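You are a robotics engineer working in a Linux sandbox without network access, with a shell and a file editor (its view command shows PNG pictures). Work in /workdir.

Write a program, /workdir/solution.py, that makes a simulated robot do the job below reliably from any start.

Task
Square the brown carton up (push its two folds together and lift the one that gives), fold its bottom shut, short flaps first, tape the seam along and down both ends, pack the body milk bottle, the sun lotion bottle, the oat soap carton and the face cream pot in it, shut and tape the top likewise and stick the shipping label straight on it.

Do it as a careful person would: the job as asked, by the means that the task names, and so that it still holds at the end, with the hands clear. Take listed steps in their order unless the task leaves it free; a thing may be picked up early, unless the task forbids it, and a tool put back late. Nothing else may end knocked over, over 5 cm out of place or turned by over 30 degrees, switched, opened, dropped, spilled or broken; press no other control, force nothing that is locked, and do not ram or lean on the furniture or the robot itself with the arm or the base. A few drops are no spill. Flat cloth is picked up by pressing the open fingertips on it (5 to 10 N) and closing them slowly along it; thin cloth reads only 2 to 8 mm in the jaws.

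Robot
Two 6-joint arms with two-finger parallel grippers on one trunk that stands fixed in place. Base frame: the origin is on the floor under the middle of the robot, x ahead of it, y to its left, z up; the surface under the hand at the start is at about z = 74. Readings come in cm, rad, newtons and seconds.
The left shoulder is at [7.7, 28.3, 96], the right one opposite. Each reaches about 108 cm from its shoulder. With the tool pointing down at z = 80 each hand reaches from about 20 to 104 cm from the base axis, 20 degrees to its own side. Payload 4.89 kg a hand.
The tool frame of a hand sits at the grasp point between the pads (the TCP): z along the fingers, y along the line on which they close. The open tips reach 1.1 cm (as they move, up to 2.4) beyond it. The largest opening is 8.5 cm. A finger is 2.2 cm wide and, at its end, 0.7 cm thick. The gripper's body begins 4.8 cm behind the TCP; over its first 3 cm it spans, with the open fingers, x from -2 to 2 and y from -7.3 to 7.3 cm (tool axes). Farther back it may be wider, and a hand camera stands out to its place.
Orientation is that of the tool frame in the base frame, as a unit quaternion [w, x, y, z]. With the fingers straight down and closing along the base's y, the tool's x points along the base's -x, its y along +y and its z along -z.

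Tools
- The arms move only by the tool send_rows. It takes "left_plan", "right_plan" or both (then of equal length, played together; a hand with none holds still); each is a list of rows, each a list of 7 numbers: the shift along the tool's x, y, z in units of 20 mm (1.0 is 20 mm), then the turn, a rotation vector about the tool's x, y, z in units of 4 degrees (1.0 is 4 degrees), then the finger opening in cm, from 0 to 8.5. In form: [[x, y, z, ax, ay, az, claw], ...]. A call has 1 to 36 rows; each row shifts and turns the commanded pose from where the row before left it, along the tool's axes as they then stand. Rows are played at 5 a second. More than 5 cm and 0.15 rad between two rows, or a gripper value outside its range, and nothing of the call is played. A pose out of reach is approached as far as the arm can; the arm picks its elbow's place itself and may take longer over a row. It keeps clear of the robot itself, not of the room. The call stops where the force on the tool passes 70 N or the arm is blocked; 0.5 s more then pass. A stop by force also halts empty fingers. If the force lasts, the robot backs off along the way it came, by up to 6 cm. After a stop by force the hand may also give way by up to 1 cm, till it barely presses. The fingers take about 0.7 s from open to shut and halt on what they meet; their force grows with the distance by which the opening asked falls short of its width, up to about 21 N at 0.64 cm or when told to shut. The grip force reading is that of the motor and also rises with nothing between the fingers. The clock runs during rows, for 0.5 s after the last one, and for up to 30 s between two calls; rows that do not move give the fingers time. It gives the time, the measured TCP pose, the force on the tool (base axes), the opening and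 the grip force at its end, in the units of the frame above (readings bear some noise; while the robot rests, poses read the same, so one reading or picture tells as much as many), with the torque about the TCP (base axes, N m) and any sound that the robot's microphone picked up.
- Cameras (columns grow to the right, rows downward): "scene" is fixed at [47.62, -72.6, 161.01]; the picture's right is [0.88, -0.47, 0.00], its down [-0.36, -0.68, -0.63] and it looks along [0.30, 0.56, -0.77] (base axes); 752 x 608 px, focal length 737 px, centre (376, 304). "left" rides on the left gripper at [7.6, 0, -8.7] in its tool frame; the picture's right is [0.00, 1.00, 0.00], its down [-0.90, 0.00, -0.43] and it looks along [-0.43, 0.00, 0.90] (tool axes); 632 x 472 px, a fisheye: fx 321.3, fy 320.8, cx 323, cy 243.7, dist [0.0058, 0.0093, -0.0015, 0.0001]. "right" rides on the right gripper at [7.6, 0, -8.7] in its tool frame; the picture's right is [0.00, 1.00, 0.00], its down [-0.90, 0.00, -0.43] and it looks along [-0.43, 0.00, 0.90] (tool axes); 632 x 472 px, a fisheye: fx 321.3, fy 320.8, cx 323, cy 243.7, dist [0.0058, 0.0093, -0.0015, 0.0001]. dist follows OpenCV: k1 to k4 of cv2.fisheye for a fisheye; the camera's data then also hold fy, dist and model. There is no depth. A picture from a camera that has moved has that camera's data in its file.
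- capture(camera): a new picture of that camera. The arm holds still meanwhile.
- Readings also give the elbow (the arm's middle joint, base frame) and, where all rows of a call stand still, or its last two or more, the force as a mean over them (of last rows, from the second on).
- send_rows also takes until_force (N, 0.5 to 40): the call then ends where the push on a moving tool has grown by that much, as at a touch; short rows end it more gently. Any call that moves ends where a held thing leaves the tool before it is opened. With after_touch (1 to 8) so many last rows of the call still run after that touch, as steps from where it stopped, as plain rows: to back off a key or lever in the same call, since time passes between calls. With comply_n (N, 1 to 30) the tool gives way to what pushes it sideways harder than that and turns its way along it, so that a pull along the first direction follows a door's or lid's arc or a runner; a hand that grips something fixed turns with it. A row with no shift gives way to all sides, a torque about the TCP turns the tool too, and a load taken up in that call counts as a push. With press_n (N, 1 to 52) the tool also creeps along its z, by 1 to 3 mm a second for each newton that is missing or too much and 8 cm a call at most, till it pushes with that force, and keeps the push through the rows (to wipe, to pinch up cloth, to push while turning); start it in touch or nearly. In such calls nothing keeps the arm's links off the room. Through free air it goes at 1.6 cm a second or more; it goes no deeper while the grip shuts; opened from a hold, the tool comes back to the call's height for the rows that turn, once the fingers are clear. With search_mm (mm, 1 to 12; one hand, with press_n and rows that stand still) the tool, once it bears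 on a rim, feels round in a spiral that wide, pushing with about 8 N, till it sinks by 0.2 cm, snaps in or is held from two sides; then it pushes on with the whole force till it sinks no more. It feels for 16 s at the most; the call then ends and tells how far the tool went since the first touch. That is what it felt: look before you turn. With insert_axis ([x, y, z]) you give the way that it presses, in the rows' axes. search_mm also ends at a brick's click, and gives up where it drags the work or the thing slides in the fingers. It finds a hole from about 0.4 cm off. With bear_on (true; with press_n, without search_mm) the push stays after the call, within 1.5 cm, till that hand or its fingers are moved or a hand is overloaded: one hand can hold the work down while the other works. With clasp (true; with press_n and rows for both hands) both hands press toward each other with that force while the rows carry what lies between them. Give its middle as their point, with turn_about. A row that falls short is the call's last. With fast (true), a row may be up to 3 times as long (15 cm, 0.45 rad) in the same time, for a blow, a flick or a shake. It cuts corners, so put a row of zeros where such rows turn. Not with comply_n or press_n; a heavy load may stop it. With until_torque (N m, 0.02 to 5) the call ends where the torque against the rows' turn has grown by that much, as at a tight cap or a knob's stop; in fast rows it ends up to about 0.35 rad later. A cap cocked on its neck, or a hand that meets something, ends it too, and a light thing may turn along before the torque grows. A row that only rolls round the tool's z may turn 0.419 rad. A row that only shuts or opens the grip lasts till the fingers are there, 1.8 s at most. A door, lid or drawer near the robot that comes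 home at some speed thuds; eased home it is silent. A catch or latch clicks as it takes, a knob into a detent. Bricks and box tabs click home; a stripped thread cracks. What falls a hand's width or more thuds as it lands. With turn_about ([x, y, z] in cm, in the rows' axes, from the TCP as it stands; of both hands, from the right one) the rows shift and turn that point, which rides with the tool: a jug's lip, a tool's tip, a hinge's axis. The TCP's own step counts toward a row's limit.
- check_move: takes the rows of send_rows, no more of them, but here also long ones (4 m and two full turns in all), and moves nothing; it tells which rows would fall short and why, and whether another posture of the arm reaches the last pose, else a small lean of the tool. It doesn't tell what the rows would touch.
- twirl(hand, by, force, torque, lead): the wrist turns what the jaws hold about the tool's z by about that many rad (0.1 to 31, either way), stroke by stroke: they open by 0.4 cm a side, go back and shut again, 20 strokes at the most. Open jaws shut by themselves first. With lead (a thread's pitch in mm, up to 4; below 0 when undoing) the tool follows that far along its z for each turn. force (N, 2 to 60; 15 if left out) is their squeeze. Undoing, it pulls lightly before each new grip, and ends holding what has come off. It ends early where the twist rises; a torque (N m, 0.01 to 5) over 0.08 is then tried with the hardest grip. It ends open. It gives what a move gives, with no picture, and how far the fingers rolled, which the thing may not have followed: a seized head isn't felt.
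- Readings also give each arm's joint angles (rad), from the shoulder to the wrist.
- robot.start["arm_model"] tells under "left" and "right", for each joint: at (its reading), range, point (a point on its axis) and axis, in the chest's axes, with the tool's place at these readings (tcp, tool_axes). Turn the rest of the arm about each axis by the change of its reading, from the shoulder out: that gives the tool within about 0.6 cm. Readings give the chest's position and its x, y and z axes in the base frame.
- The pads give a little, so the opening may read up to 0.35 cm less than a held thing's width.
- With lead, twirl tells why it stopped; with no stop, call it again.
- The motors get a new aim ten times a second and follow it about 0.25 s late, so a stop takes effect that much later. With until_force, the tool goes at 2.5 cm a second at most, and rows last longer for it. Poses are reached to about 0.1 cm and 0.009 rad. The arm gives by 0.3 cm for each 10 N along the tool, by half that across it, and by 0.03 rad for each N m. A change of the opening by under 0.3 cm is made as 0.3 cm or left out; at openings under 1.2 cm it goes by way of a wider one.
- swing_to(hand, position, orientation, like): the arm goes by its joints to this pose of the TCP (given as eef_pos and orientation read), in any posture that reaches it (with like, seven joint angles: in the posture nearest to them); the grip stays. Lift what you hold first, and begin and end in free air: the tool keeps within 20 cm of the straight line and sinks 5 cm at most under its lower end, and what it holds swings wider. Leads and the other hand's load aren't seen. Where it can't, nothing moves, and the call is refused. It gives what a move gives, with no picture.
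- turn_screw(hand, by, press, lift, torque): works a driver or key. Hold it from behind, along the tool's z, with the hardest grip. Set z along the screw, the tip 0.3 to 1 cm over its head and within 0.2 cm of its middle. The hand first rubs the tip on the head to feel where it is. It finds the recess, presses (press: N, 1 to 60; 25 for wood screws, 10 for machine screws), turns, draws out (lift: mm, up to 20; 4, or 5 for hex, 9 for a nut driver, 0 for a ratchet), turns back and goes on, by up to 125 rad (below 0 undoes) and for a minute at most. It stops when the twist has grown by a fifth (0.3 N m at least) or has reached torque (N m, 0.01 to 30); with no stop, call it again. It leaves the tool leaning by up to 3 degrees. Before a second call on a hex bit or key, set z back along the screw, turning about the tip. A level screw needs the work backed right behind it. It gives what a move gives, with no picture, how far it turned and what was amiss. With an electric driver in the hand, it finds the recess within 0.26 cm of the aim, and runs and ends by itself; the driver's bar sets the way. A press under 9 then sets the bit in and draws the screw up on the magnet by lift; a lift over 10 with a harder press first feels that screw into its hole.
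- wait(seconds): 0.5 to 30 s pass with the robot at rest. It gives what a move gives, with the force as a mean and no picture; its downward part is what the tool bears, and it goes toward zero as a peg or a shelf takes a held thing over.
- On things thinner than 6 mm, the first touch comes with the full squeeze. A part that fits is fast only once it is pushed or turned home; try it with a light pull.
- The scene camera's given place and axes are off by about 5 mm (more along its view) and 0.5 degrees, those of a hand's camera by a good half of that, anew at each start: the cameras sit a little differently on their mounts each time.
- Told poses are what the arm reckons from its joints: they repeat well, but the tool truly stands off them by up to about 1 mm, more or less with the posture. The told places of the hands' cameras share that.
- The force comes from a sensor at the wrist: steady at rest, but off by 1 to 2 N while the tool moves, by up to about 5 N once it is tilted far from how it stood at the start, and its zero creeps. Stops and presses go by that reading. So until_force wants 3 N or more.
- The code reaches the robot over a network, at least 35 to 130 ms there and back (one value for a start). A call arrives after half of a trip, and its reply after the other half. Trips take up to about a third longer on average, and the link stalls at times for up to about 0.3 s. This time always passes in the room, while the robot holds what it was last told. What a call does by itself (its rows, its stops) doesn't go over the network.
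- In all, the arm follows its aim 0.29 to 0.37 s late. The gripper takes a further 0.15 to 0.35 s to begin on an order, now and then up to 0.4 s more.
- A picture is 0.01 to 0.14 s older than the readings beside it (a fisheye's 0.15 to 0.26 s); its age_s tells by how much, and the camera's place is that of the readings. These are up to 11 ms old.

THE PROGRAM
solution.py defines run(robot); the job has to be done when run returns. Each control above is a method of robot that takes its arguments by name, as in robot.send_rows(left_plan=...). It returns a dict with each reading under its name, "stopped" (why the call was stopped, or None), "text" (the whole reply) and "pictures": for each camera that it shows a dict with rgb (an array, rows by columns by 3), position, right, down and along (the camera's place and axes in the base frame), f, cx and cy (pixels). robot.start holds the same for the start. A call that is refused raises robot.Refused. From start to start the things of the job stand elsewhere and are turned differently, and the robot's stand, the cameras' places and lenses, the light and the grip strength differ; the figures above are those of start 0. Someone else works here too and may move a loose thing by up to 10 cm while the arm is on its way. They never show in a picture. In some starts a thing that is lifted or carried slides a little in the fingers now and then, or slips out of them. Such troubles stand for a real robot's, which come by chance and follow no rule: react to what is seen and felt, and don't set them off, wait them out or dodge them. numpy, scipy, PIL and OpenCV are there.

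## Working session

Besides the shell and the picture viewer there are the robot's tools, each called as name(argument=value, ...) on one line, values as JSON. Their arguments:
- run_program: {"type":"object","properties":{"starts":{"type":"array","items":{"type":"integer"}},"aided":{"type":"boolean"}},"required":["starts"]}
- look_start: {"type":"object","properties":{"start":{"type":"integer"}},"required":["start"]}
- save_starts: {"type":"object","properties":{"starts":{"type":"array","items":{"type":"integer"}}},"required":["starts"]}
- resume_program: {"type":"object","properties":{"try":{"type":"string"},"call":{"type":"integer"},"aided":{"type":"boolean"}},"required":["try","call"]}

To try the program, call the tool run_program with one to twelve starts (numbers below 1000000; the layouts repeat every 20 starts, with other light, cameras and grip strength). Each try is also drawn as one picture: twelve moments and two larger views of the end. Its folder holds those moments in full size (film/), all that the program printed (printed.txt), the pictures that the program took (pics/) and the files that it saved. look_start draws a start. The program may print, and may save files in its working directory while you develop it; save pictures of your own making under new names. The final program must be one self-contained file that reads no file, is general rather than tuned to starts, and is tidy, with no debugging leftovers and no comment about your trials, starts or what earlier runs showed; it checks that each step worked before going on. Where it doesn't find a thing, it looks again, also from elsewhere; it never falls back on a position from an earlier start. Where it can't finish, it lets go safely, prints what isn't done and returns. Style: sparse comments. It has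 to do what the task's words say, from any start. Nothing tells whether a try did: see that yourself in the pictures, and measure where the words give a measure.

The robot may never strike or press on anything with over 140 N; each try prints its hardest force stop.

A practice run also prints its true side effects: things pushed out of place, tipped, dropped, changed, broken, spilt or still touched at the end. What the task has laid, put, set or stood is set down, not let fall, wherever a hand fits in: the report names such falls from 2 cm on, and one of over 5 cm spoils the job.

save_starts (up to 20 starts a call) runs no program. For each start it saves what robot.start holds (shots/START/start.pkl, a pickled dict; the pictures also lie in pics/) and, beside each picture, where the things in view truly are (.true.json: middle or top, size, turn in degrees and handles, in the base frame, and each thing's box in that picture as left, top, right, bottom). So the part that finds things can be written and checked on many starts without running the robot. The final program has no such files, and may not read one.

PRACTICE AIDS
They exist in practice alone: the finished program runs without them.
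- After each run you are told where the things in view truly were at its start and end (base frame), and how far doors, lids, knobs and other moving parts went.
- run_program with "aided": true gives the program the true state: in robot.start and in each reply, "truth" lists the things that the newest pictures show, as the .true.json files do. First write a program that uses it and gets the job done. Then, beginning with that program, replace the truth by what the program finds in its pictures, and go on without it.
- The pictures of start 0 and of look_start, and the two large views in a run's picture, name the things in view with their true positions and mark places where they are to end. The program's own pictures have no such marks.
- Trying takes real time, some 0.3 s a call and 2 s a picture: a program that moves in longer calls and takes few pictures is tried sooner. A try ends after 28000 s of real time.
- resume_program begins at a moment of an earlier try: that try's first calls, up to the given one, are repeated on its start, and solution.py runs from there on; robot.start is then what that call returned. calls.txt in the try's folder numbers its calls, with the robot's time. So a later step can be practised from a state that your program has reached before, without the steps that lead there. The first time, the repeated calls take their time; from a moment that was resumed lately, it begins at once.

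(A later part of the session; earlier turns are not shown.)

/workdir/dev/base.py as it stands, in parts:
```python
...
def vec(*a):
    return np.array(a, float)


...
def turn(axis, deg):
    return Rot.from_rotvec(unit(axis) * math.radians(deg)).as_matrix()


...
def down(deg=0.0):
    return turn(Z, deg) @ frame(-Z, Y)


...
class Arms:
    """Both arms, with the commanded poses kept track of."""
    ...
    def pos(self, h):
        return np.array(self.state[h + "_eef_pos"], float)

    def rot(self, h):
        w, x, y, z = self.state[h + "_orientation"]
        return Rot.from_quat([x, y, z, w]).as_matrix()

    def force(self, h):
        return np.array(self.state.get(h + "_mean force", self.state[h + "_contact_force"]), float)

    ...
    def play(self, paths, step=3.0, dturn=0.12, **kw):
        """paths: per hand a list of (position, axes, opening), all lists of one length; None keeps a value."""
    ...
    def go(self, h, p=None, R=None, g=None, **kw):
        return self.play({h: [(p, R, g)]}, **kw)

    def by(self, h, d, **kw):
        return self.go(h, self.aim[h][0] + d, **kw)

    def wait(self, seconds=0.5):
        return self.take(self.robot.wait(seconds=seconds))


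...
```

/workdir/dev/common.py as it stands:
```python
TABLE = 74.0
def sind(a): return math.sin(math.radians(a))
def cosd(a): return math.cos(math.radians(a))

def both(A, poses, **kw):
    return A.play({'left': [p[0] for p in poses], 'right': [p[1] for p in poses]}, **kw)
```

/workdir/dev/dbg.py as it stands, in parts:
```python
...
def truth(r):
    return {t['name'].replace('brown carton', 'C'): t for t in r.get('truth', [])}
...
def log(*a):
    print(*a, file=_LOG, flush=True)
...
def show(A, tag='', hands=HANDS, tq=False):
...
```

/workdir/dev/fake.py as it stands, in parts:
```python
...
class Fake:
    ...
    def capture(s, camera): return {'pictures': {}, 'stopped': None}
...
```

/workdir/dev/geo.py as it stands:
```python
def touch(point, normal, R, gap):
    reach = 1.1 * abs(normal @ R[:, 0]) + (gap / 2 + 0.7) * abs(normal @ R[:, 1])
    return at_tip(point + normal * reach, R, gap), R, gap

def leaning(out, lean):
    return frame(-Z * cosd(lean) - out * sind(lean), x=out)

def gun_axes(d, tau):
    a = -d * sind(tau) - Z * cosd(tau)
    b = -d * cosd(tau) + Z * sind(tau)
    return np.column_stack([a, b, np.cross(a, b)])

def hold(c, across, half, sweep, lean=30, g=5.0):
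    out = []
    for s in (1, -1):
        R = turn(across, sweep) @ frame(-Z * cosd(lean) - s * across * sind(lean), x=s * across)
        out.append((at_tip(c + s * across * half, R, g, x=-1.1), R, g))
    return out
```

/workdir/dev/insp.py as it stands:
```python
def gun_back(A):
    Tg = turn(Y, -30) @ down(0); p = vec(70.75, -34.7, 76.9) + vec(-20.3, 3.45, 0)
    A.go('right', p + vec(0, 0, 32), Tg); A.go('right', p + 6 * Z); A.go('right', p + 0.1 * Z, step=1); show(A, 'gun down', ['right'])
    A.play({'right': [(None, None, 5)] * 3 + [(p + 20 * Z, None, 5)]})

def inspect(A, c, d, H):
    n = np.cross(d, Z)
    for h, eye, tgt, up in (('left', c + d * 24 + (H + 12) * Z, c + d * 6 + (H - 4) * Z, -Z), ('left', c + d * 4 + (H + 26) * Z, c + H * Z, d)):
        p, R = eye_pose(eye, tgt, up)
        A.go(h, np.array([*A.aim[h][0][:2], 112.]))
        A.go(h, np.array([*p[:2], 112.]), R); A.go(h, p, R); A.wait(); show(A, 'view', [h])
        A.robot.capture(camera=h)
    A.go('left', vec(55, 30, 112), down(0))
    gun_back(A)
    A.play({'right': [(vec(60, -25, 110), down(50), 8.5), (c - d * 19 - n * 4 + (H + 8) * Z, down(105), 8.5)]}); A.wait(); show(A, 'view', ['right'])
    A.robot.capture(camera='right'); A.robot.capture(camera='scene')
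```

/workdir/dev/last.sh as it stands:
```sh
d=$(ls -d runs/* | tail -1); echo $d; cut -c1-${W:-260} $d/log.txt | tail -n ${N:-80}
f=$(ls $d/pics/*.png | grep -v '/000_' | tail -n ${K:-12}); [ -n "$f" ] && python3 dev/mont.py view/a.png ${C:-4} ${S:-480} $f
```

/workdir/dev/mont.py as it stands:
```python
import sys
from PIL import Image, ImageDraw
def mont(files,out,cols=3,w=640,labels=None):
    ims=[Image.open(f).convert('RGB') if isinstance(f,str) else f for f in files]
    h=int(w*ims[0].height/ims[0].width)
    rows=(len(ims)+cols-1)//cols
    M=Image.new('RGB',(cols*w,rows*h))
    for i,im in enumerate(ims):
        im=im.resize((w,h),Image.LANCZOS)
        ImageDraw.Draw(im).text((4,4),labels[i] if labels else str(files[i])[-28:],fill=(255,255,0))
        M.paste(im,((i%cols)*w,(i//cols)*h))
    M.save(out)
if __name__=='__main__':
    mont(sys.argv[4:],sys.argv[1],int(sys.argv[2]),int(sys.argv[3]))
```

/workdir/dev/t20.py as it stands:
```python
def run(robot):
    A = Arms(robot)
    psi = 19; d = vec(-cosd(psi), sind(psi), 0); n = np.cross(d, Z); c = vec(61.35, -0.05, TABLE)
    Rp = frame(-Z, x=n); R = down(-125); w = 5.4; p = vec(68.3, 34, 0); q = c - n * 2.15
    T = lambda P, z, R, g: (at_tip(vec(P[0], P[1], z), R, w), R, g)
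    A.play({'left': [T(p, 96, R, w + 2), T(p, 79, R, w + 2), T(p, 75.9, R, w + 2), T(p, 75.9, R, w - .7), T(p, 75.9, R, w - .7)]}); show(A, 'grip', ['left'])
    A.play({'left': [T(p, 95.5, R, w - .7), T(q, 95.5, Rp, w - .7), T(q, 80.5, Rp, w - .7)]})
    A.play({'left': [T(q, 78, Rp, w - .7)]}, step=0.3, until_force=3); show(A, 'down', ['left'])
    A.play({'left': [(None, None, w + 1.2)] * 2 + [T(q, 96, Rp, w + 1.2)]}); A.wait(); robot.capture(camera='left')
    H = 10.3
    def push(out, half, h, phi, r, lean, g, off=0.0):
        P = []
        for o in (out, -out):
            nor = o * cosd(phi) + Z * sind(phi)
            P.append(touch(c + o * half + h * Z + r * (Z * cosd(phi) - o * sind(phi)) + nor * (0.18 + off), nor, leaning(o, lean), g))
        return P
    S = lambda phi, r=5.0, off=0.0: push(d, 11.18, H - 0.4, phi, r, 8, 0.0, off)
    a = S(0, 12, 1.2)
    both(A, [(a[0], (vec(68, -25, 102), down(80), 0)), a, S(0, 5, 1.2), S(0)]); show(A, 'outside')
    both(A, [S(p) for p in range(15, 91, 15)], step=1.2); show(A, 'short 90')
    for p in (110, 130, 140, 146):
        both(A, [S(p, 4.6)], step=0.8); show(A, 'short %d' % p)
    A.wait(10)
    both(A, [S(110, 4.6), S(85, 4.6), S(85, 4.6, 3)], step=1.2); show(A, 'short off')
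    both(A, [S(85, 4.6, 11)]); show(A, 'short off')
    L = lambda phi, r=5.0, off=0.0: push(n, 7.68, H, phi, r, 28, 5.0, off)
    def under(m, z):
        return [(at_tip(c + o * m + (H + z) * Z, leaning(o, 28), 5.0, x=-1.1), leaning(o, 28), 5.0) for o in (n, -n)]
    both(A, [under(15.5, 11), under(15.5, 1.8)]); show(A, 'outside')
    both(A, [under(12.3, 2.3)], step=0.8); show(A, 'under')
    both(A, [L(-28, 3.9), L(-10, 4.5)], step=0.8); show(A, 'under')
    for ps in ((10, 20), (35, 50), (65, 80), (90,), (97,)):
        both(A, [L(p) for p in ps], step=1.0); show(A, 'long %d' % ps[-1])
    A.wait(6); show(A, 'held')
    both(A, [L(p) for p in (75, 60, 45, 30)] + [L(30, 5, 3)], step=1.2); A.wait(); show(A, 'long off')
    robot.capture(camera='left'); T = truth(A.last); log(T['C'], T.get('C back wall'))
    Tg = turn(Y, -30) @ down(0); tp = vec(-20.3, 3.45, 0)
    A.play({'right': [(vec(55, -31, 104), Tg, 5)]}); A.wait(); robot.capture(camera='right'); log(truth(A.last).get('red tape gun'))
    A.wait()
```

View /workdir/view/a.png

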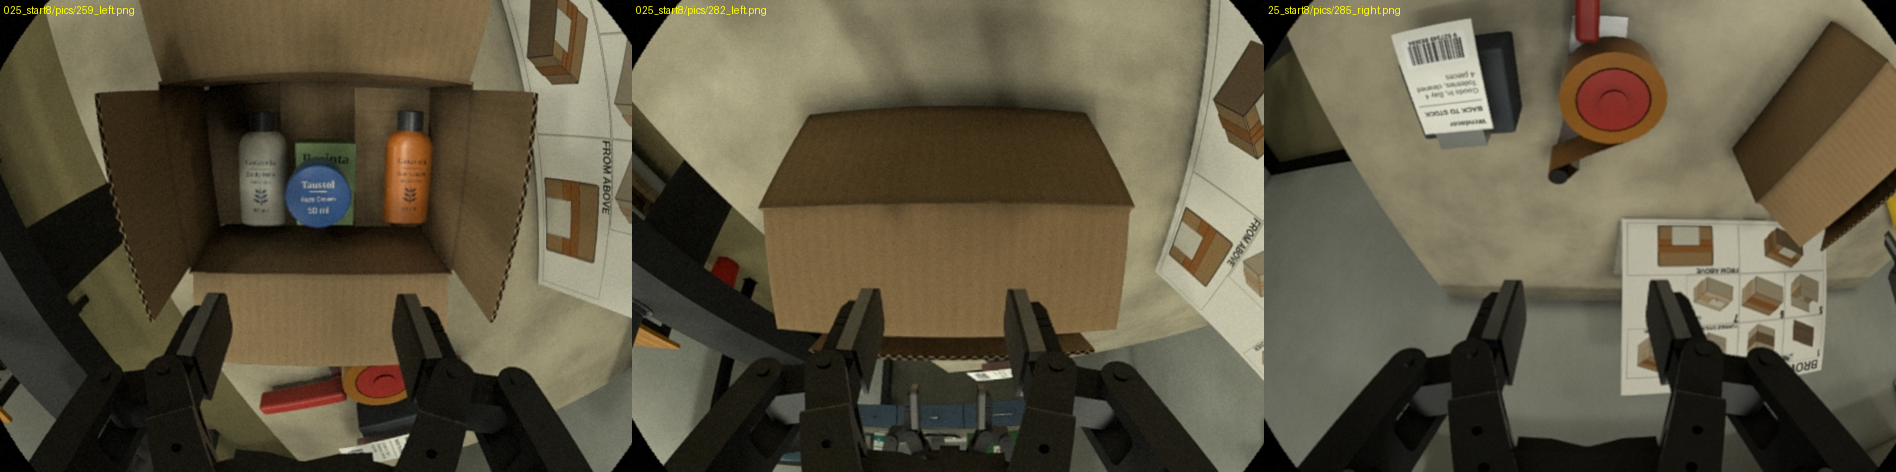

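```bash
cd /workdir; cat > dev/t21.py <<'EOF'
def run(robot):
    A = Arms(robot)
    psi = 19; d = vec(-cosd(psi), sind(psi), 0); n = np.cross(d, Z); c = vec(61.6, 0.25, TABLE); H = 10.48
    Tg = turn(Y, -30) @ down(0); tp = vec(-20.3, 3.45, 0)
    p = vec(70.85, -34.4, 76.9) + tp
    R = leaning(d, 25)
    hold = lambda z, g, s=8.0: touch(c + d * s + (H + z) * Z, Z, R, g)
    both(A, [((A.aim['left'][0] + 8 * Z, None, None), (p + 25 * Z, Tg, 5)), (hold(12, 8.5), (p + 15 * Z, Tg, 5)), (hold(5.5, 8.5), (p + 8 * Z, Tg, 5))]); show(A, 'above')
    A.play({'left': [hold(2, 8), hold(0, 7)]}, step=1); show(A, 'hold')
    A.play({'left': [hold(-0.7, 7)]}, step=1); show(A, 'hold')
    A.play({'right': [(p, Tg, 5), (p, Tg, 0), (p, Tg, 0), (p, Tg, 0)]}); show(A, 'grip', ['right'], tq=True)
    A.by('right', 22 * Z, step=1.5); show(A, 'lift', ['right'], tq=True)
    G = gun_axes(d, 0); o = c - d * 15 + (H + 4) * Z
    A.go('right', o + G @ tp, G @ Tg); A.wait(); robot.capture(camera='left'); A.wait(); show(A, 'ready', tq=True)
    g = truth(A.last)['red tape gun']
    v = G.T @ (np.array(g['centre']) - g['handles'][0]); sag = math.degrees(math.atan2(-v[2], v[0]))
    G = G @ turn(Y, sag); Tg = G.T @ A.rot('right'); tp = G.T @ (A.pos('right') - g['handles'][0]) + vec(-23.35, 3.45, 0); log(sag, tp)
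    def gp(s, z, tau):
        G = gun_axes(d, tau); return (c + d * s + (H + z) * Z + G @ tp, G @ Tg, 0)
    def mv(tag, *pts, **kw):
        A.play({'right': [gp(*p) for p in pts]}, **kw); F = A.force('right') - F0
        show(A, tag + ' %s Fd %.1f Fn %.1f Fz %.1f' % (pts[-1], F @ d, F @ n, F[2]), [])
    F0 = A.force('right')
    mv('near', (-14.5, 0, 0), (-14.5, -6, 0))
    mv('press', (-11.0, -6, 0), step=0.4)
    mv('up', (-11.0, -3, 5), (-11.0, -0.3, 12), step=0.7)
    mv('corner', (-11.2, 0.7, 15), (-11.2, 1.1, 15), (-10.5, 1.1, 15), step=0.3)
    mv('top', (-9.5, 0.9, 15), (-4, 0.9, 20), step=0.8)
    R = leaning(n, 30)
    pin = lambda z: touch(c - d * 1 + n * 6 + (H + z) * Z, Z, R, 5.0)
    A.by('left', 4 * Z)
    A.play({'left': [(A.aim['left'][0] + n * 12, None, None), (pin(5)[0] + 7 * n, R, 5), pin(3)]})
    A.play({'left': [pin(0), pin(-0.3)]}, step=0.7); show(A, 'pin', ['left'])
    mv('top', (4, 0.8, 35), (10.5, 0.5, 55), step=0.9)
    mv('corner', (12.5, 0.5, 58), (13.2, 0, 60), (13.6, -1.5, 60), step=0.6)
    mv('in', (11.9, -1.5, 60), step=0.5)
    mv('down', (11.9, -6, 60), step=0.7)
    mv('off', (14.5, -6, 60), (16, -4, 55), (16, 8, 30), step=2)
    A.by('right', vec(10, -30, 5)); show(A, 'away')
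    A.by('left', 14 * Z + 5 * n)
    gun_back(A)
    robot.capture(camera='left'); robot.capture(camera='scene'); A.wait()
    for k in ('label feeder', 'shipping label'): log(truth(A.last).get(k))
EOF
cat dev/base.py dev/dbg.py dev/common.py dev/geo.py dev/insp.py dev/t21.py > solution.py
```

```text
(no output)
```

resume_program(try="025_start8", call=234, aided=true)

```text
start 8: the program ran to its end; ended at 633 s after 31 calls; force stops 1, the hardest at 84 N; side effects: none; picture: runs/026_start8/film.png
truly, at the start (base frame, cm): brown carton middle [54.8, 6.2, 74.2], turned -90.0 degrees; body milk bottle middle [70.2, 44.4, 75.7], turned -35.0 degrees; brown carton inside top [50.3, 6.2, 81.8], turned -90.0 degrees; sun lotion bottle middle [77.1, 39.6, 75.7], turned -35.0 degrees; oat soap carton middle [62.2, 32.8, 75.9], turned -35.0 degrees; face cream pot middle [69.1, 28.0, 76.4], turned -35.0 degrees; shipping label middle [56.3, -44.0, 81.5], turned -90.0 degrees; brown carton back wall middle [54.8, -8.8, 75.1], turned to 178.0 degrees (shut 90.0, open 0.0); brown carton right wall middle [54.8, -12.3, 74.4], turned to 2.0 degrees (shut 90.0, open 0.0); brown carton back top flap middle [63.7, -8.8, 75.1], turned to 0.0 degrees (shut 90.0, open 0.0); brown carton back bottom flap middle [45.9, -8.8, 75.1], turned to 0.0 degrees (shut 90.0, open 0.0); brown carton right top flap middle [63.3, -12.3, 74.4], turned to -0.0 degrees (shut 90.0, open 0.0); brown carton right bottom flap middle [46.3, -12.3, 74.4], turned to -0.0 degrees (shut 90.0, open 0.0); yellow kit tray middle [69.9, 36.6, 74.9], turned -35.0 degrees; red tape gun middle [56.8, -29.5, 76.9], turned 0.0 degrees; brown carton front top flap middle [63.7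, 6.2, 74.2], turned to 0.0 degrees (shut 90.0, open 0.0)
truly, at the end (base frame, cm): brown carton middle [55.6, 1.8, 79.2], turned 127.0 degrees; face cream pot middle [61.3, 6.6, 79.3], turned -53.0 degrees; shipping label middle [56.3, -44.0, 81.5], turned -90.0 degrees; brown carton back top flap middle [67.7, 10.3, 88.1], turned to 7.8 degrees (shut 90.0, open 0.0); brown carton left top flap middle [66.4, 0.5, 84.1], turned to 86.6 degrees (shut 90.0, open 0.0); brown carton right top flap middle [57.2, 12.1, 84.8], turned to 76.9 degrees (shut 90.0, open 0.0); brown carton front top flap middle [55.0, 1.4, 88.1], turned to -9.9 degrees (shut 90.0, open 0.0); brown carton back wall middle [68.2, 10.6, 79.2], turned to 87.8 degrees (shut 90.0, open 0.0); brown carton left wall middle [68.6, -2.7, 79.2], turned to 92.2 degrees (shut 90.0, open 0.0); brown carton right wall middle [55.1, 15.2, 79.2], turned to 92.2 degrees (shut 90.0, open 0.0); red tape gun middle [56.4, -29.5, 76.9], turned 0.0 degrees; brown carton front bottom flap middle [58.6, 4.1, 74.2], turned to 90.0 degrees (shut 90.0, open 0.0); label feeder middle [58.8, -44.0, 77.7], turned -90.0 degrees; leaflet middle [94.8, -4.0, 87.3], turned -90.0 degrees; yellow kit tray middle [69.9, 36.6, 74.9], turned -35.0 degrees
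truly, parts that move: brown carton back wall turns from 90 (shut) to 0 (open) degrees: 178 at the start, 87.8 to 178 on the way, 87.8 at the end; brown carton right wall turns from 90 (shut) to 0 (open) degrees: 2 at the start, 2 to 92.2 on the way, 92.2 at the end; brown carton back top flap turns from 90 (shut) to 0 (open) degrees: 0 at the start, -60.4 to 40.7 on the way, 7.8 at the end; brown carton back bottom flap turns from 90 (shut) to 0 (open) degrees: 0 at the start, 0 to 90.1 on the way, 90 at the end; brown carton right top flap turns from 90 (shut) to 0 (open) degrees: -0 at the start, -0 to 128 on the way, 76.9 at the end; brown carton right bottom flap turns from 90 (shut) to 0 (open) degrees: -0 at the start, -0 to 89.9 on the way, 89.7 at the end; brown carton front top flap turns from 90 (shut) to 0 (open) degrees: 0 at the start, -62.3 to 44.1 on the way, -9.9 at the end; brown carton left top flap turns from 90 (shut) to 0 (open) degrees: -1.4 at the start, -1.4 to 143.1 on the way, 86.6 at the end
```

```bash
cd /workdir; K=3 C=3 S=632 W=260 sh dev/last.sh | sed 's/W88 //; s/Fb90 //; s/Bb90 //; s/Lb90 //; s/Rb90 //'; tail -1 runs/026_start8/calls.txt
```

```text
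runs/026_start8
554 above: l(53.5 3.0 91.5) F(1.4 1.2 0.6) g8.5 r(50.5 -30.9 84.9) F(0.5 -0.6 -0.4) g5.0 Wr89 Ft6 Bt5 Lt86 Rt77 C(59.1 -7.8 79.2)161/90 
556 hold: l(53.4 2.9 89.1) F(-1.1 -4.4 53.8) g7.4 r(50.4 -31.0 84.9) F(0.1 -0.5 -0.5) g5.0 Wr90 Ft6 Bt11 Lt86 Rt77 C(59.0 -7.7 79.3)161/90 
558 hold: l(53.3 2.8 88.8) F(-2.2 -7.9 60.6) g7.1 r(50.4 -31.0 84.9) F(0.0 -0.3 -0.5) g5.0 Wr92 Ft-5 Bt24 Lt87 Rt79 C(58.6 -7.1 80.4)161/95 
562 grip: r(50.5 -30.9 76.9) F(0.1 -0.9 -0.2) T[0.0, -0.13, 0.14] g2.2 Wr92 Ft-24 Bt41 Rt84 C(58.2 -5.0 79.3)156/90 ['stopped in row 6 (left hand): the held thing left the tool; the comman']
566 lift: r(50.5 -30.8 98.9) F(0.4 -0.6 -4.9) T[-0.01, 0.34, 0.02] g2.2 Wr92 Ft-23 Bt40 Lt88 Rt84 C(58.2 -5.0 79.2)156/90 
574 ready: l(53.4 2.7 87.6) F(-1.2 -0.2 8.5) T[0.33, 0.1, -0.01] g7.0 r(79.0 -5.7 108.7) F(1.1 0.2 -4.9) T[0.04, 0.07, 0.12] g2.2 Wr92 Ft-23 Bt40 Lt88 Rt84 C(58.2 -5.0 79.2)156/90 
4.384904765047687 [-20.63   3.48  -0.1 ]
575 near (-14.5, -6, 0) Fd 0.3 Fn -0.1 Fz 0.4:  Wr92 Ft-23 Bt40 Lt88 Rt84 C(58.2 -5.0 79.2)156/90 
578 press (-11.0, -6, 0) Fd -3.7 Fn -0.3 Fz 0.7:  Wr92 Ft-23 Bt40 Lt88 Rt84 C(58.2 -5.0 79.2)156/90 ['heard:rip']
581 up (-11.0, -0.3, 12) Fd -3.8 Fn -0.6 Fz -0.0:  Wr92 Ft-23 Bt40 Lt88 Rt84 C(58.2 -5.0 79.2)156/90 
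584 corner (-10.5, 1.1, 15) Fd 0.1 Fn -0.3 Fz 0.4:  Wr92 Ft-23 Bt40 Lt88 Rt84 C(58.2 -5.0 79.2)156/90 
587 top (-4, 0.9, 20) Fd 0.0 Fn 0.1 Fz 0.2:  Wr92 Ft-23 Bt40 Lt91 Rt84 C(58.2 -4.9 79.2)156/90 
597 pin: l(65.0 6.0 90.0) F(0.5 -8.7 32.8) g5.6 W92 Ft-8 Bt24 Lt100 Rt78 C(55.7 -1.9 80.2)139/94 
604 top (10.5, 0.5, 55) Fd -4.7 Fn 5.1 Fz 4.9:  W92 Ft-30 Bt31 Lt88 Rt87 C(55.2 0.6 79.3)131/90 ['heard:snap']
607 corner (13.6, -1.5, 60) Fd -5.6 Fn 8.4 Fz 14.3:  W92 Ft-45 Bt31 Lt88 Rt84 C(55.2 0.6 79.2)131/90 
609 in (11.9, -1.5, 60) Fd -2.6 Fn 8.4 Fz 11.5:  W92 Ft-42 Bt31 Lt88 Rt92 C(55.2 0.6 79.2)131/90 
611 down (11.9, -6, 60) Fd -0.3 Fn 7.3 Fz 20.3:  W92 Ft-58 Bt31 Lt88 Rt102 C(55.2 0.6 79.2)131/90 
614 off (16, 8, 30) Fd 0.1 Fn 0.5 Fz 0.3:  W92 Ft-16 Bt34 Lt88 Rt82 C(55.3 0.6 79.8)132/92 
618 away: l(64.8 6.2 88.7) F(-4.2 0.7 7.4) g5.4 r(49.5 -22.0 117.0) F(1.1 0.2 -4.7) g2.2 W92 Ft-10 Bt38 Lt88 Rt83 C(55.6 1.8 79.2)127/90 
628 gun down: r(50.3 -31.2 77.5) F(-0.3 -0.6 13.3) g2.2 W92 Ft-10 Bt8 Lt87 Rt77 C(55.6 1.8 79.2)127/90 
None
{'name': 'shipping label', 'centre': [56.3, -44.0, 81.5], 'size': [7.6, 11.4, 0.0], 'yaw': -90.0, 'tilt': 0, 'foot_top_z': [81.4, 81.6]}
265 633.1 s wait
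```

View /workdir/view/a.png

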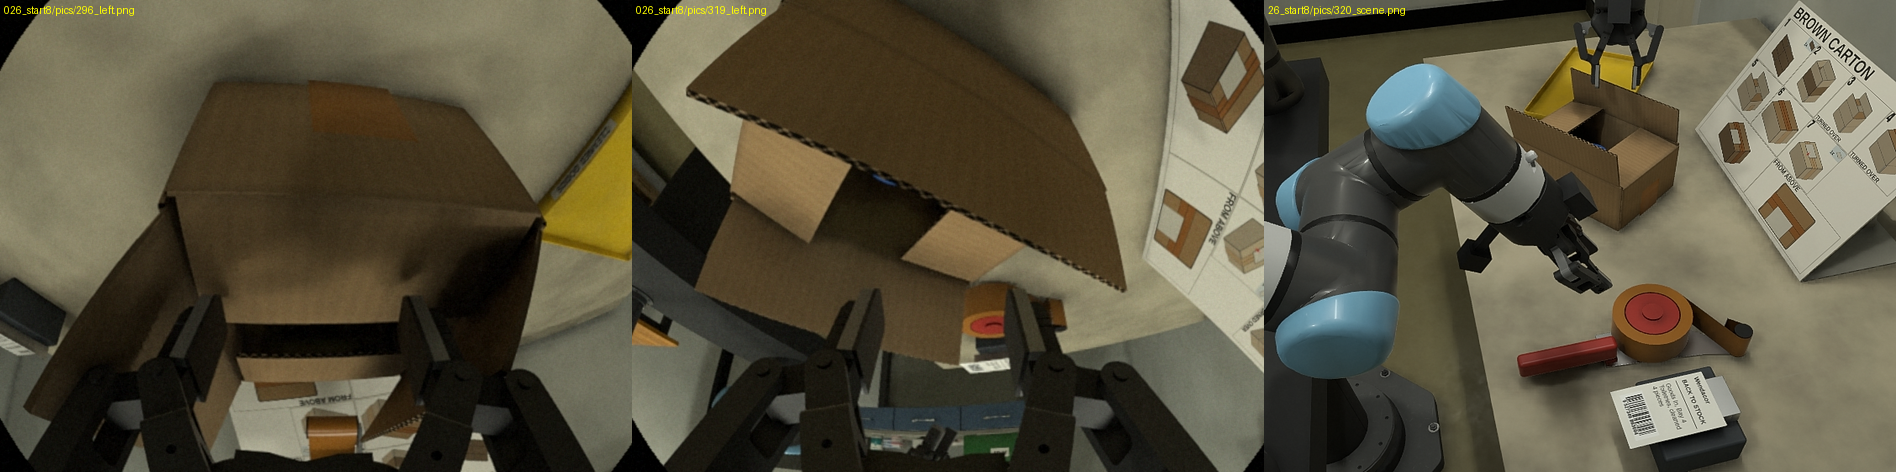

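```bash
cd /workdir; ls runs/026_start8/film runs/026_start8; cat runs/026_start8/printed.txt | head; grep -n -i 'stop' runs/026_start8/calls.txt | head; sed -n 200,240p runs/026_start8/calls.txt | tr '\n' ';'; echo; sed -n 200,240p runs/025_start8/calls.txt | tr '\n' ';'
```

```text
runs/026_start8:
calls.txt
film
film.png
log.txt
pics
printed.txt
solution.py

runs/026_start8/film:
00_467s.png
01_494s.png
02_494s.png
03_520s.png
04_548s.png
05_548s.png
06_578s.png
07_578s.png
08_609s.png
09_632s.png
10_632s.png
11_633s.png
200 466.2 s send_rows;201 467.4 s wait;202 467.5 s capture;203 468.6 s wait;204 475.7 s send_rows;205 481.5 s send_rows;206 483.0 s send_rows;207 485.8 s send_rows;208 486.9 s wait;209 487.0 s capture;210 493.9 s send_rows;211 497.1 s send_rows;212 498.3 s send_rows;213 499.5 s send_rows;214 500.5 s send_rows;215 501.4 s send_rows;216 512.1 s wait;217 514.5 s send_rows;218 515.9 s send_rows;219 520.3 s send_rows;220 522.1 s send_rows;221 524.3 s send_rows;222 526.1 s send_rows;223 527.6 s send_rows;224 529.9 s send_rows;225 532.1 s send_rows;226 533.9 s send_rows;227 540.5 s wait;228 542.2 s send_rows;229 543.3 s wait;230 543.5 s capture;231 546.5 s send_rows;232 547.6 s wait;233 547.7 s capture;234 548.9 s wait;235 553.7 s send_rows;236 556.5 s send_rows;237 558.4 s send_rows;238 562.1 s send_rows;239 565.9 s send_rows;240 571.3 s send_rows;
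200 466.2 s send_rows;201 467.4 s wait;202 467.5 s capture;203 468.6 s wait;204 475.7 s send_rows;205 481.8 s send_rows;206 484.1 s send_rows;207 487.1 s send_rows;208 488.2 s wait;209 488.3 s capture;210 495.2 s send_rows;211 498.4 s send_rows;212 499.6 s send_rows;213 500.8 s send_rows;214 501.8 s send_rows;215 502.8 s send_rows;216 513.4 s wait;217 515.8 s send_rows;218 517.2 s send_rows;219 521.6 s send_rows;220 523.4 s send_rows;221 525.6 s send_rows;222 527.4 s send_rows;223 529.0 s send_rows;224 530.6 s send_rows;225 531.6 s send_rows;226 532.6 s send_rows;227 539.3 s wait;228 542.1 s send_rows;229 543.2 s wait;230 543.3 s capture;231 546.3 s send_rows;232 547.5 s wait;233 547.6 s capture;234 548.7 s wait;
```

View /workdir/runs/026_start8/film.png

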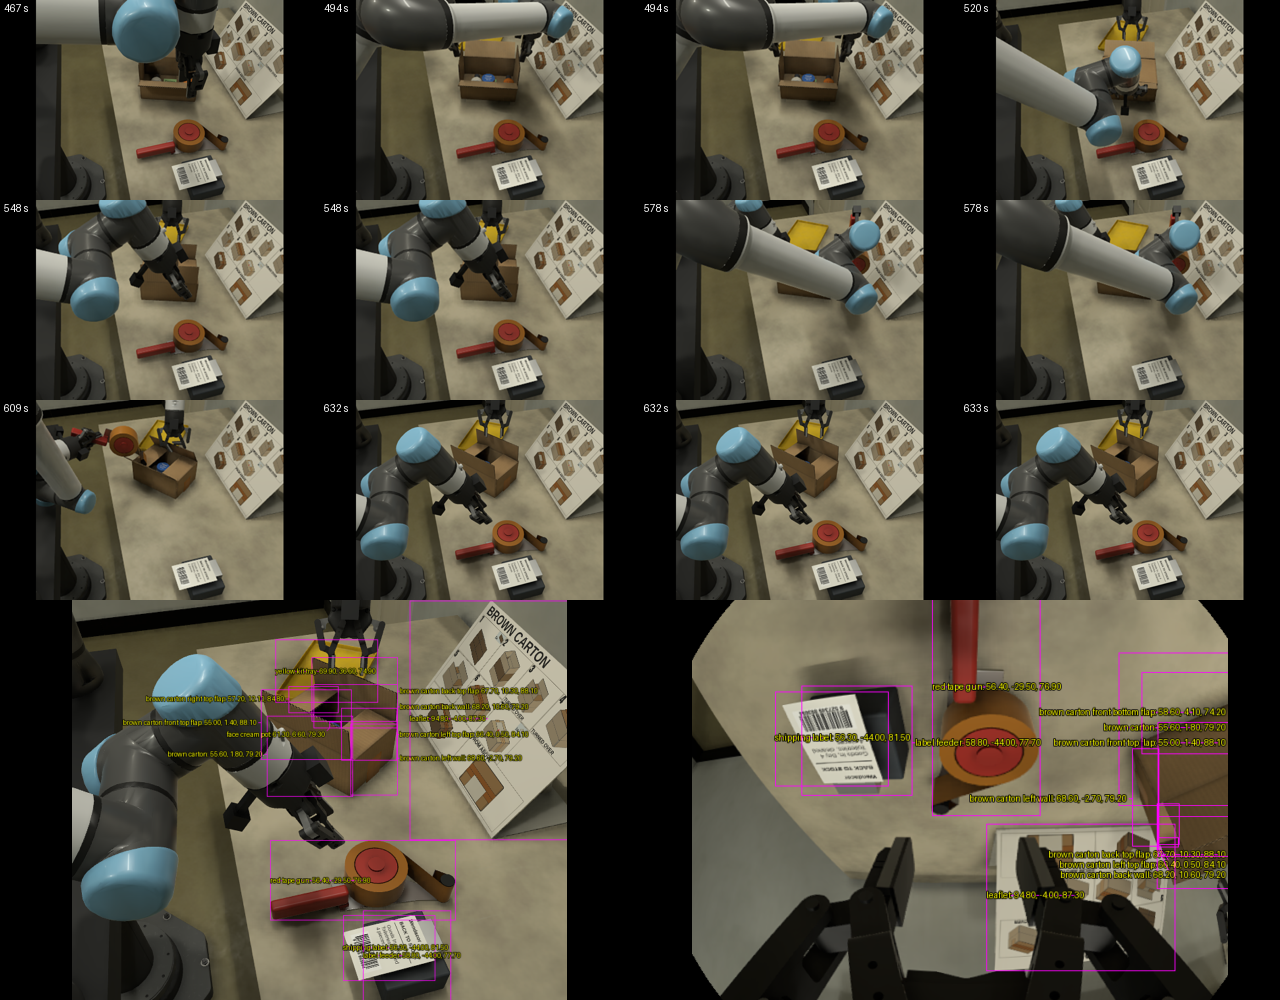

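```bash
cd /workdir; python3 - <<'EOF'
a=open('dev/t20.py').read(); b=open('dev/t21.py').read()
head="""def run(robot):
    A = Arms(robot)
    psi = 19; d = vec(-cosd(psi), sind(psi), 0); n = np.cross(d, Z); c = vec(62.0, -0.35, TABLE)
    both(A, [[(A.aim[h][0] + 8 * n * s, None, None) for h, s in (('left', 1), ('right', -1))]])
"""
mid=a[a.index("    H = 10.3"):a.index("    robot.capture(camera='left'); T = truth")]
mid=mid.replace("both(A, [(a[0], (vec(68, -25, 102), down(80), 0)), a,","both(A, [(a[0], (vec(70, -15, 100), down(110), 0)), a,").replace("(110, 130, 140, 146)","(130, 150)").replace("A.wait(10)","A.wait(14)")
mid=mid.replace("leaning(o, 28), 5.0, x=-1.1), leaning(o, 28)","leaning(o, 10), 5.0, x=-1.1), leaning(o, 10)").replace("under(15.5, 11), under(15.5, 1.8)","under(16, 11), under(16, 1.8)").replace("under(12.3, 2.3)","under(11.5, 2.3)")
mid=mid.replace("[L(-28, 3.9), L(-10, 4.5)]","[under(8.5, 3.5), push(n, 7.68, H, 10, 4.5, 18, 5.0)]").replace("((10, 20), (35, 50)","((20,), (35, 50)").replace("(90,), (97,)","(90, 97)")
tail=b[b.index("    Tg = turn(Y, -30)"):]
open('dev/t22.py','w').write(head+mid+"    T = truth(A.last); c = np.array(T['C']['centre']) + 7.68 * n; c[2] = TABLE; H = 10.48; log(c)\n"+tail)
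EOF
cat dev/base.py dev/dbg.py dev/common.py dev/geo.py dev/insp.py dev/t22.py > solution.py
```

```text
(no output)
```

resume_program(try="023_start8", call=135, aided=true)

```text
start 8: the program ran to its end; ended at 478 s after 49 calls; force stops 0; side effects: none; picture: runs/027_start8/film.png
truly, at the start (base frame, cm): brown carton middle [54.8, 6.2, 74.2], turned -90.0 degrees; body milk bottle middle [70.2, 44.4, 75.7], turned -35.0 degrees; brown carton inside top [50.3, 6.2, 81.8], turned -90.0 degrees; sun lotion bottle middle [77.1, 39.6, 75.7], turned -35.0 degrees; oat soap carton middle [62.2, 32.8, 75.9], turned -35.0 degrees; face cream pot middle [69.1, 28.0, 76.4], turned -35.0 degrees; shipping label middle [56.3, -44.0, 81.5], turned -90.0 degrees; brown carton back wall middle [54.8, -8.8, 75.1], turned to 178.0 degrees (shut 90.0, open 0.0); brown carton right wall middle [54.8, -12.3, 74.4], turned to 2.0 degrees (shut 90.0, open 0.0); brown carton back top flap middle [63.7, -8.8, 75.1], turned to 0.0 degrees (shut 90.0, open 0.0); brown carton back bottom flap middle [45.9, -8.8, 75.1], turned to 0.0 degrees (shut 90.0, open 0.0); brown carton right top flap middle [63.3, -12.3, 74.4], turned to -0.0 degrees (shut 90.0, open 0.0); brown carton right bottom flap middle [46.3, -12.3, 74.4], turned to -0.0 degrees (shut 90.0, open 0.0); yellow kit tray middle [69.9, 36.6, 74.9], turned -35.0 degrees; red tape gun middle [56.8, -29.5, 76.9], turned 0.0 degrees; brown carton front top flap middle [63.7, 6.2, 74.2], turned to 0.0 degrees (shut 90.0, open 0.0)
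truly, at the end (base frame, cm): brown carton middle [59.8, -9.7, 79.2], turned 163.0 degrees; body milk bottle middle [70.2, 44.4, 75.7], turned -35.0 degrees; sun lotion bottle middle [77.1, 39.6, 75.7], turned -35.0 degrees; oat soap carton middle [62.2, 32.8, 75.9], turned -35.0 degrees; face cream pot middle [69.1, 28.0, 76.4], turned -35.0 degrees; shipping label middle [56.3, -44.0, 81.5], turned -90.0 degrees; brown carton back top flap middle [62.7, 1.5, 84.3], turned to 90.2 degrees (shut 90.0, open 0.0); brown carton left top flap middle [68.9, -4.5, 83.9], turned to 89.9 degrees (shut 90.0, open 0.0); brown carton back wall middle [63.8, 5.1, 79.2], turned to 91.9 degrees (shut 90.0, open 0.0); brown carton right top flap middle [54.8, 0.0, 83.9], turned to 89.9 degrees (shut 90.0, open 0.0); red tape gun middle [57.2, -29.6, 76.9], turned -1.0 degrees; brown carton front top flap middle [60.9, -6.1, 84.3], turned to 90.2 degrees (shut 90.0, open 0.0); label feeder middle [58.8, -44.0, 77.7], turned -90.0 degrees; brown carton left wall middle [72.5, -5.5, 79.2], turned to 88.1 degrees (shut 90.0, open 0.0); brown carton right wall middle [51.1, 1.0, 79.2], turned to 88.1 degrees (shut 90.0, open 0.0); brown carton front bottom flap middle [60.9, -6.0, 74.2], turned to 90.0 degrees (shut 90.0, open 0.0)
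truly, parts that move: brown carton back wall turns from 90 (shut) to 0 (open) degrees: 178 at the start, 91.9 to 178 on the way, 91.9 at the end; brown carton right wall turns from 90 (shut) to 0 (open) degrees: 2 at the start, 2 to 88.1 on the way, 88.1 at the end; brown carton back top flap turns from 90 (shut) to 0 (open) degrees: 0 at the start, -60.8 to 90.3 on the way, 90.2 at the end; brown carton back bottom flap turns from 90 (shut) to 0 (open) degrees: 0 at the start, 0 to 90.1 on the way, 90 at the end; brown carton right top flap turns from 90 (shut) to 0 (open) degrees: -0 at the start, -0 to 143.6 on the way, 89.9 at the end; brown carton right bottom flap turns from 90 (shut) to 0 (open) degrees: -0 at the start, -0 to 90 on the way, 89.8 at the end; brown carton front top flap turns from 90 (shut) to 0 (open) degrees: 0 at the start, -62.6 to 90.3 on the way, 90.2 at the end; brown carton left top flap turns from 90 (shut) to 0 (open) degrees: -0 at the start, -0 to 147.8 on the way, 89.9 at the end
```

```bash
cd /workdir; K=3 C=3 S=632 W=260 sh dev/last.sh | sed 's/W88 //; s/Wr88 //; s/Fb90 //; s/Bb90 //; s/Lb9[01] //; s/Rb90 //'; tail -1 runs/027_start8/calls.txt
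```

```text
runs/027_start8
347 outside: l(49.9 3.8 91.3) F(-0.3 -0.1 0.7) g0.0 r(74.0 -4.6 91.3) F(0.8 -0.5 -0.6) g0.0 Ft-63 Bt-61 C(59.7 -7.7 79.2)161/90 
350 short 90: l(55.9 1.8 86.9) F(-1.1 1.7 4.9) g0.0 r(68.2 -2.5 87.0) F(3.0 -1.9 4.2) g0.0 Ft-62 Bt-61 Lt85 Rt86 C(59.6 -7.7 79.2)161/90 
352 short 130: l(55.2 2.0 84.4) F(1.9 1.6 4.8) g0.0 r(68.8 -2.7 84.4) F(-0.5 0.6 4.6) g0.0 Bt-61 Lt126 Rt122 C(59.6 -7.7 79.2)161/90 
353 short 150: l(54.5 2.2 83.2) F(2.3 0.0 4.4) g0.0 r(69.5 -2.9 83.2) F(-1.8 0.8 3.5) g0.0 Lt147 Rt142 C(59.6 -7.7 79.2)161/90 
370 short off: l(55.2 2.0 90.0) F(1.1 0.0 0.5) g0.0 r(68.7 -2.7 90.0) F(0.0 -0.3 -1.0) g0.0 Ft-62 Bt-61 Lt90 Rt87 C(59.6 -7.7 79.2)161/90 
371 short off: l(54.5 2.2 97.9) F(0.2 0.6 0.5) g0.0 r(69.4 -2.9 97.9) F(0.0 -0.3 -0.5) g0.0 Ft-62 Bt-61 Lt90 Rt87 C(59.6 -7.7 79.2)161/90 
376 outside: l(67.8 16.1 87.9) F(-0.2 -0.1 -0.1) g5.0 r(56.1 -16.8 87.9) F(0.0 0.0 -0.5) g5.0 Ft-62 Bt-61 Lt90 Rt87 C(59.6 -7.7 79.2)161/90 
378 under: l(66.3 11.9 88.6) F(3.3 2.3 3.6) g5.0 r(57.6 -12.6 88.5) F(-1.3 -3.0 1.1) g5.0 Ft-36 Bt-35 Lt89 Rt87 C(59.6 -7.6 79.2)161/90 
380 under: l(65.0 8.0 90.8) F(0.7 3.5 -0.2) g5.0 r(59.0 -8.6 90.8) F(-0.6 -3.5 -1.2) g5.0 Ft12 Bt11 Lt89 Rt87 C(59.5 -7.6 80.4)161/90 
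382 long 20: l(64.6 7.0 91.0) F(1.4 3.4 0.2) g5.0 r(59.3 -7.8 91.1) F(-0.2 -2.0 -1.0) g5.0 Ft30 Bt14 Lt89 Rt87 C(59.5 -7.8 79.4)161/86 
383 long 50: l(63.8 4.5 89.8) F(1.7 2.6 4.5) g5.0 r(60.2 -5.3 89.6) F(-0.9 -3.4 1.3) g5.0 Ft59 Bt33 Lt89 Rt88 C(58.8 -9.4 79.2)161/90 
385 long 80: l(63.3 3.2 87.9) F(1.4 -0.2 8.9) g5.0 r(60.6 -4.0 87.6) F(-0.4 -3.1 3.4) g5.0 Ft82 Bt62 Lt89 Rt89 C(58.8 -9.4 79.2)161/90 
386 long 97: l(63.2 2.9 86.9) F(-0.7 -2.6 12.5) g5.0 r(60.7 -3.9 86.8) F(-2.2 -5.3 10.2) g5.0 Ft90 Bt88 Lt90 Rt90 C(58.9 -9.4 79.2)161/90 
393 held: l(63.2 2.9 86.8) F(-1.8 -1.6 12.0) g5.0 r(60.7 -3.9 86.8) F(-2.0 -5.1 10.1) g5.0 Ft90 Bt90 Lt90 Rt90 C(58.9 -9.4 79.2)161/90 
397 long off: l(65.1 8.5 92.2) F(-0.5 -0.5 -0.4) g5.0 r(58.8 -9.2 92.3) F(0.6 0.5 -1.0) g5.0 Ft45 Bt46 Lt90 Rt88 C(58.8 -9.4 79.2)161/90 
[61.3  -2.14 74.  ]
403 above: l(53.4 0.7 91.5) F(1.7 1.1 0.7) g8.5 r(50.3 -30.9 84.9) F(0.2 -0.7 -0.1) g5.0 Ft45 Bt46 Lt90 Rt88 C(58.8 -9.4 79.2)161/90 
405 hold: l(53.1 0.7 86.8) F(2.2 1.1 9.0) g6.9 r(50.3 -30.9 84.8) F(0.4 -0.6 -0.4) g5.0 Ft84 Bt84 Rt90 C(58.9 -9.4 79.2)161/90 
406 hold: l(53.2 0.7 86.3) F(-0.4 2.7 15.5) g7.0 r(50.3 -30.9 84.9) F(-0.1 -0.7 -0.1) g5.0 Ft90 Bt90 Rt90 C(58.9 -9.4 79.2)161/90 
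409 grip: r(50.3 -30.9 76.9) F(0.4 -0.8 0.4) T[0.19, 0.03, 0.0] g2.2 Ft90 Bt90 Rt90 C(58.9 -9.4 79.2)161/90 
413 lift: r(50.2 -31.0 98.8) F(0.0 -0.4 -4.8) T[-0.05, 0.29, 0.01] g2.2 Ft90 Bt90 Rt90 C(58.9 -9.4 79.2)161/90 
420 ready: l(53.2 0.7 86.3) F(-0.3 2.3 15.5) T[-0.1, 0.12, -0.1] g7.0 r(78.5 -8.2 108.7) F(1.2 0.4 -4.8) T[0.02, 0.07, 0.1] g2.2 Ft90 Bt90 Rt90 C(58.9 -9.4 79.2)161/90 
6.315911113462531 [-20.76   3.48  -0.21]
422 near (-14.5, -6, 0) Fd -0.2 Fn 0.2 Fz 0.2:  Ft90 Bt90 Rt90 C(58.9 -9.4 79.2)161/90 
424 press (-11.0, -6, 0) Fd -5.8 Fn 0.1 Fz 0.7:  Ft90 Bt90 Rt90 C(58.9 -9.4 79.2)161/90 ['heard:rip']
428 up (-11.0, -0.3, 12) Fd -5.6 Fn 0.3 Fz 0.5:  Ft90 Bt90 Rt90 C(58.8 -9.5 79.2)161/90 ['heard:snap, rip, rip']
430 corner (-10.5, 1.1, 15) Fd -0.9 Fn -0.3 Fz 2.7:  Ft90 Bt90 Rt90 C(58.8 -9.5 79.2)161/90 ['heard:rip']
434 top (-4, 0.9, 20) Fd -1.1 Fn -0.3 Fz 7.5:  Ft90 Bt90 Rt90 C(58.8 -9.5 79.2)161/90 ['heard:rip, rip']
442 pin: l(64.5 4.2 86.8) F(-2.0 0.5 7.8) g5.0 Ft90 Bt90 Lt90 Rt90 C(58.8 -9.5 79.2)161/90 
449 top (10.5, 0.5, 55) Fd -1.3 Fn -0.5 Fz 5.7:  Ft90 Bt90 Lt90 Rt90 C(58.8 -9.5 79.2)161/90 ['heard:rip, rip, rip, rip, rip']
452 corner (13.6, -1.5, 60) Fd -0.3 Fn -0.3 Fz 0.2:  Ft90 Bt90 Lt90 Rt90 C(58.8 -9.5 79.2)161/90 
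454 in (11.9, -1.5, 60) Fd 5.1 Fn -1.1 Fz 0.3:  Ft90 Bt90 Lt90 Rt90 C(59.7 -9.7 79.2)163/90 ['heard:rip']
456 down (11.9, -6, 60) Fd 3.9 Fn -0.8 Fz 0.8:  Ft90 Bt90 Lt90 Rt90 C(59.9 -9.7 79.2)163/90 ['heard:rip, snap, rip']
460 off (16, 8, 30) Fd 0.2 Fn -0.5 Fz -0.2:  Ft90 Bt90 Lt90 Rt90 C(59.9 -9.7 79.2)163/90 ['heard:snap']
463 away: l(64.6 4.3 86.8) F(0.6 0.6 6.8) g5.0 r(49.0 -24.4 117.3) F(1.0 0.3 -5.0) g2.2 Ft90 Bt90 Lt90 Rt90 C(59.9 -9.7 79.2)163/90 
473 gun down: r(50.5 -31.3 77.2) F(1.2 -0.9 -1.0) g2.2 Ft90 Bt90 Lt90 Rt90 C(59.8 -9.7 79.2)163/90 
{'name': 'label feeder', 'centre': [58.8, -44.0, 77.7], 'size': [11.0, 11.0, 7.5], 'yaw': -90.0, 'tilt': 0, 'foot_top_z': [74.0, 81.5]}
{'name': 'shipping label', 'centre': [56.3, -44.0, 81.5], 'size': [7.6, 11.4, 0.0], 'yaw': -90.0, 'tilt': 0, 'foot_top_z': [81.4, 81.6]}
184 477.9 s wait
```

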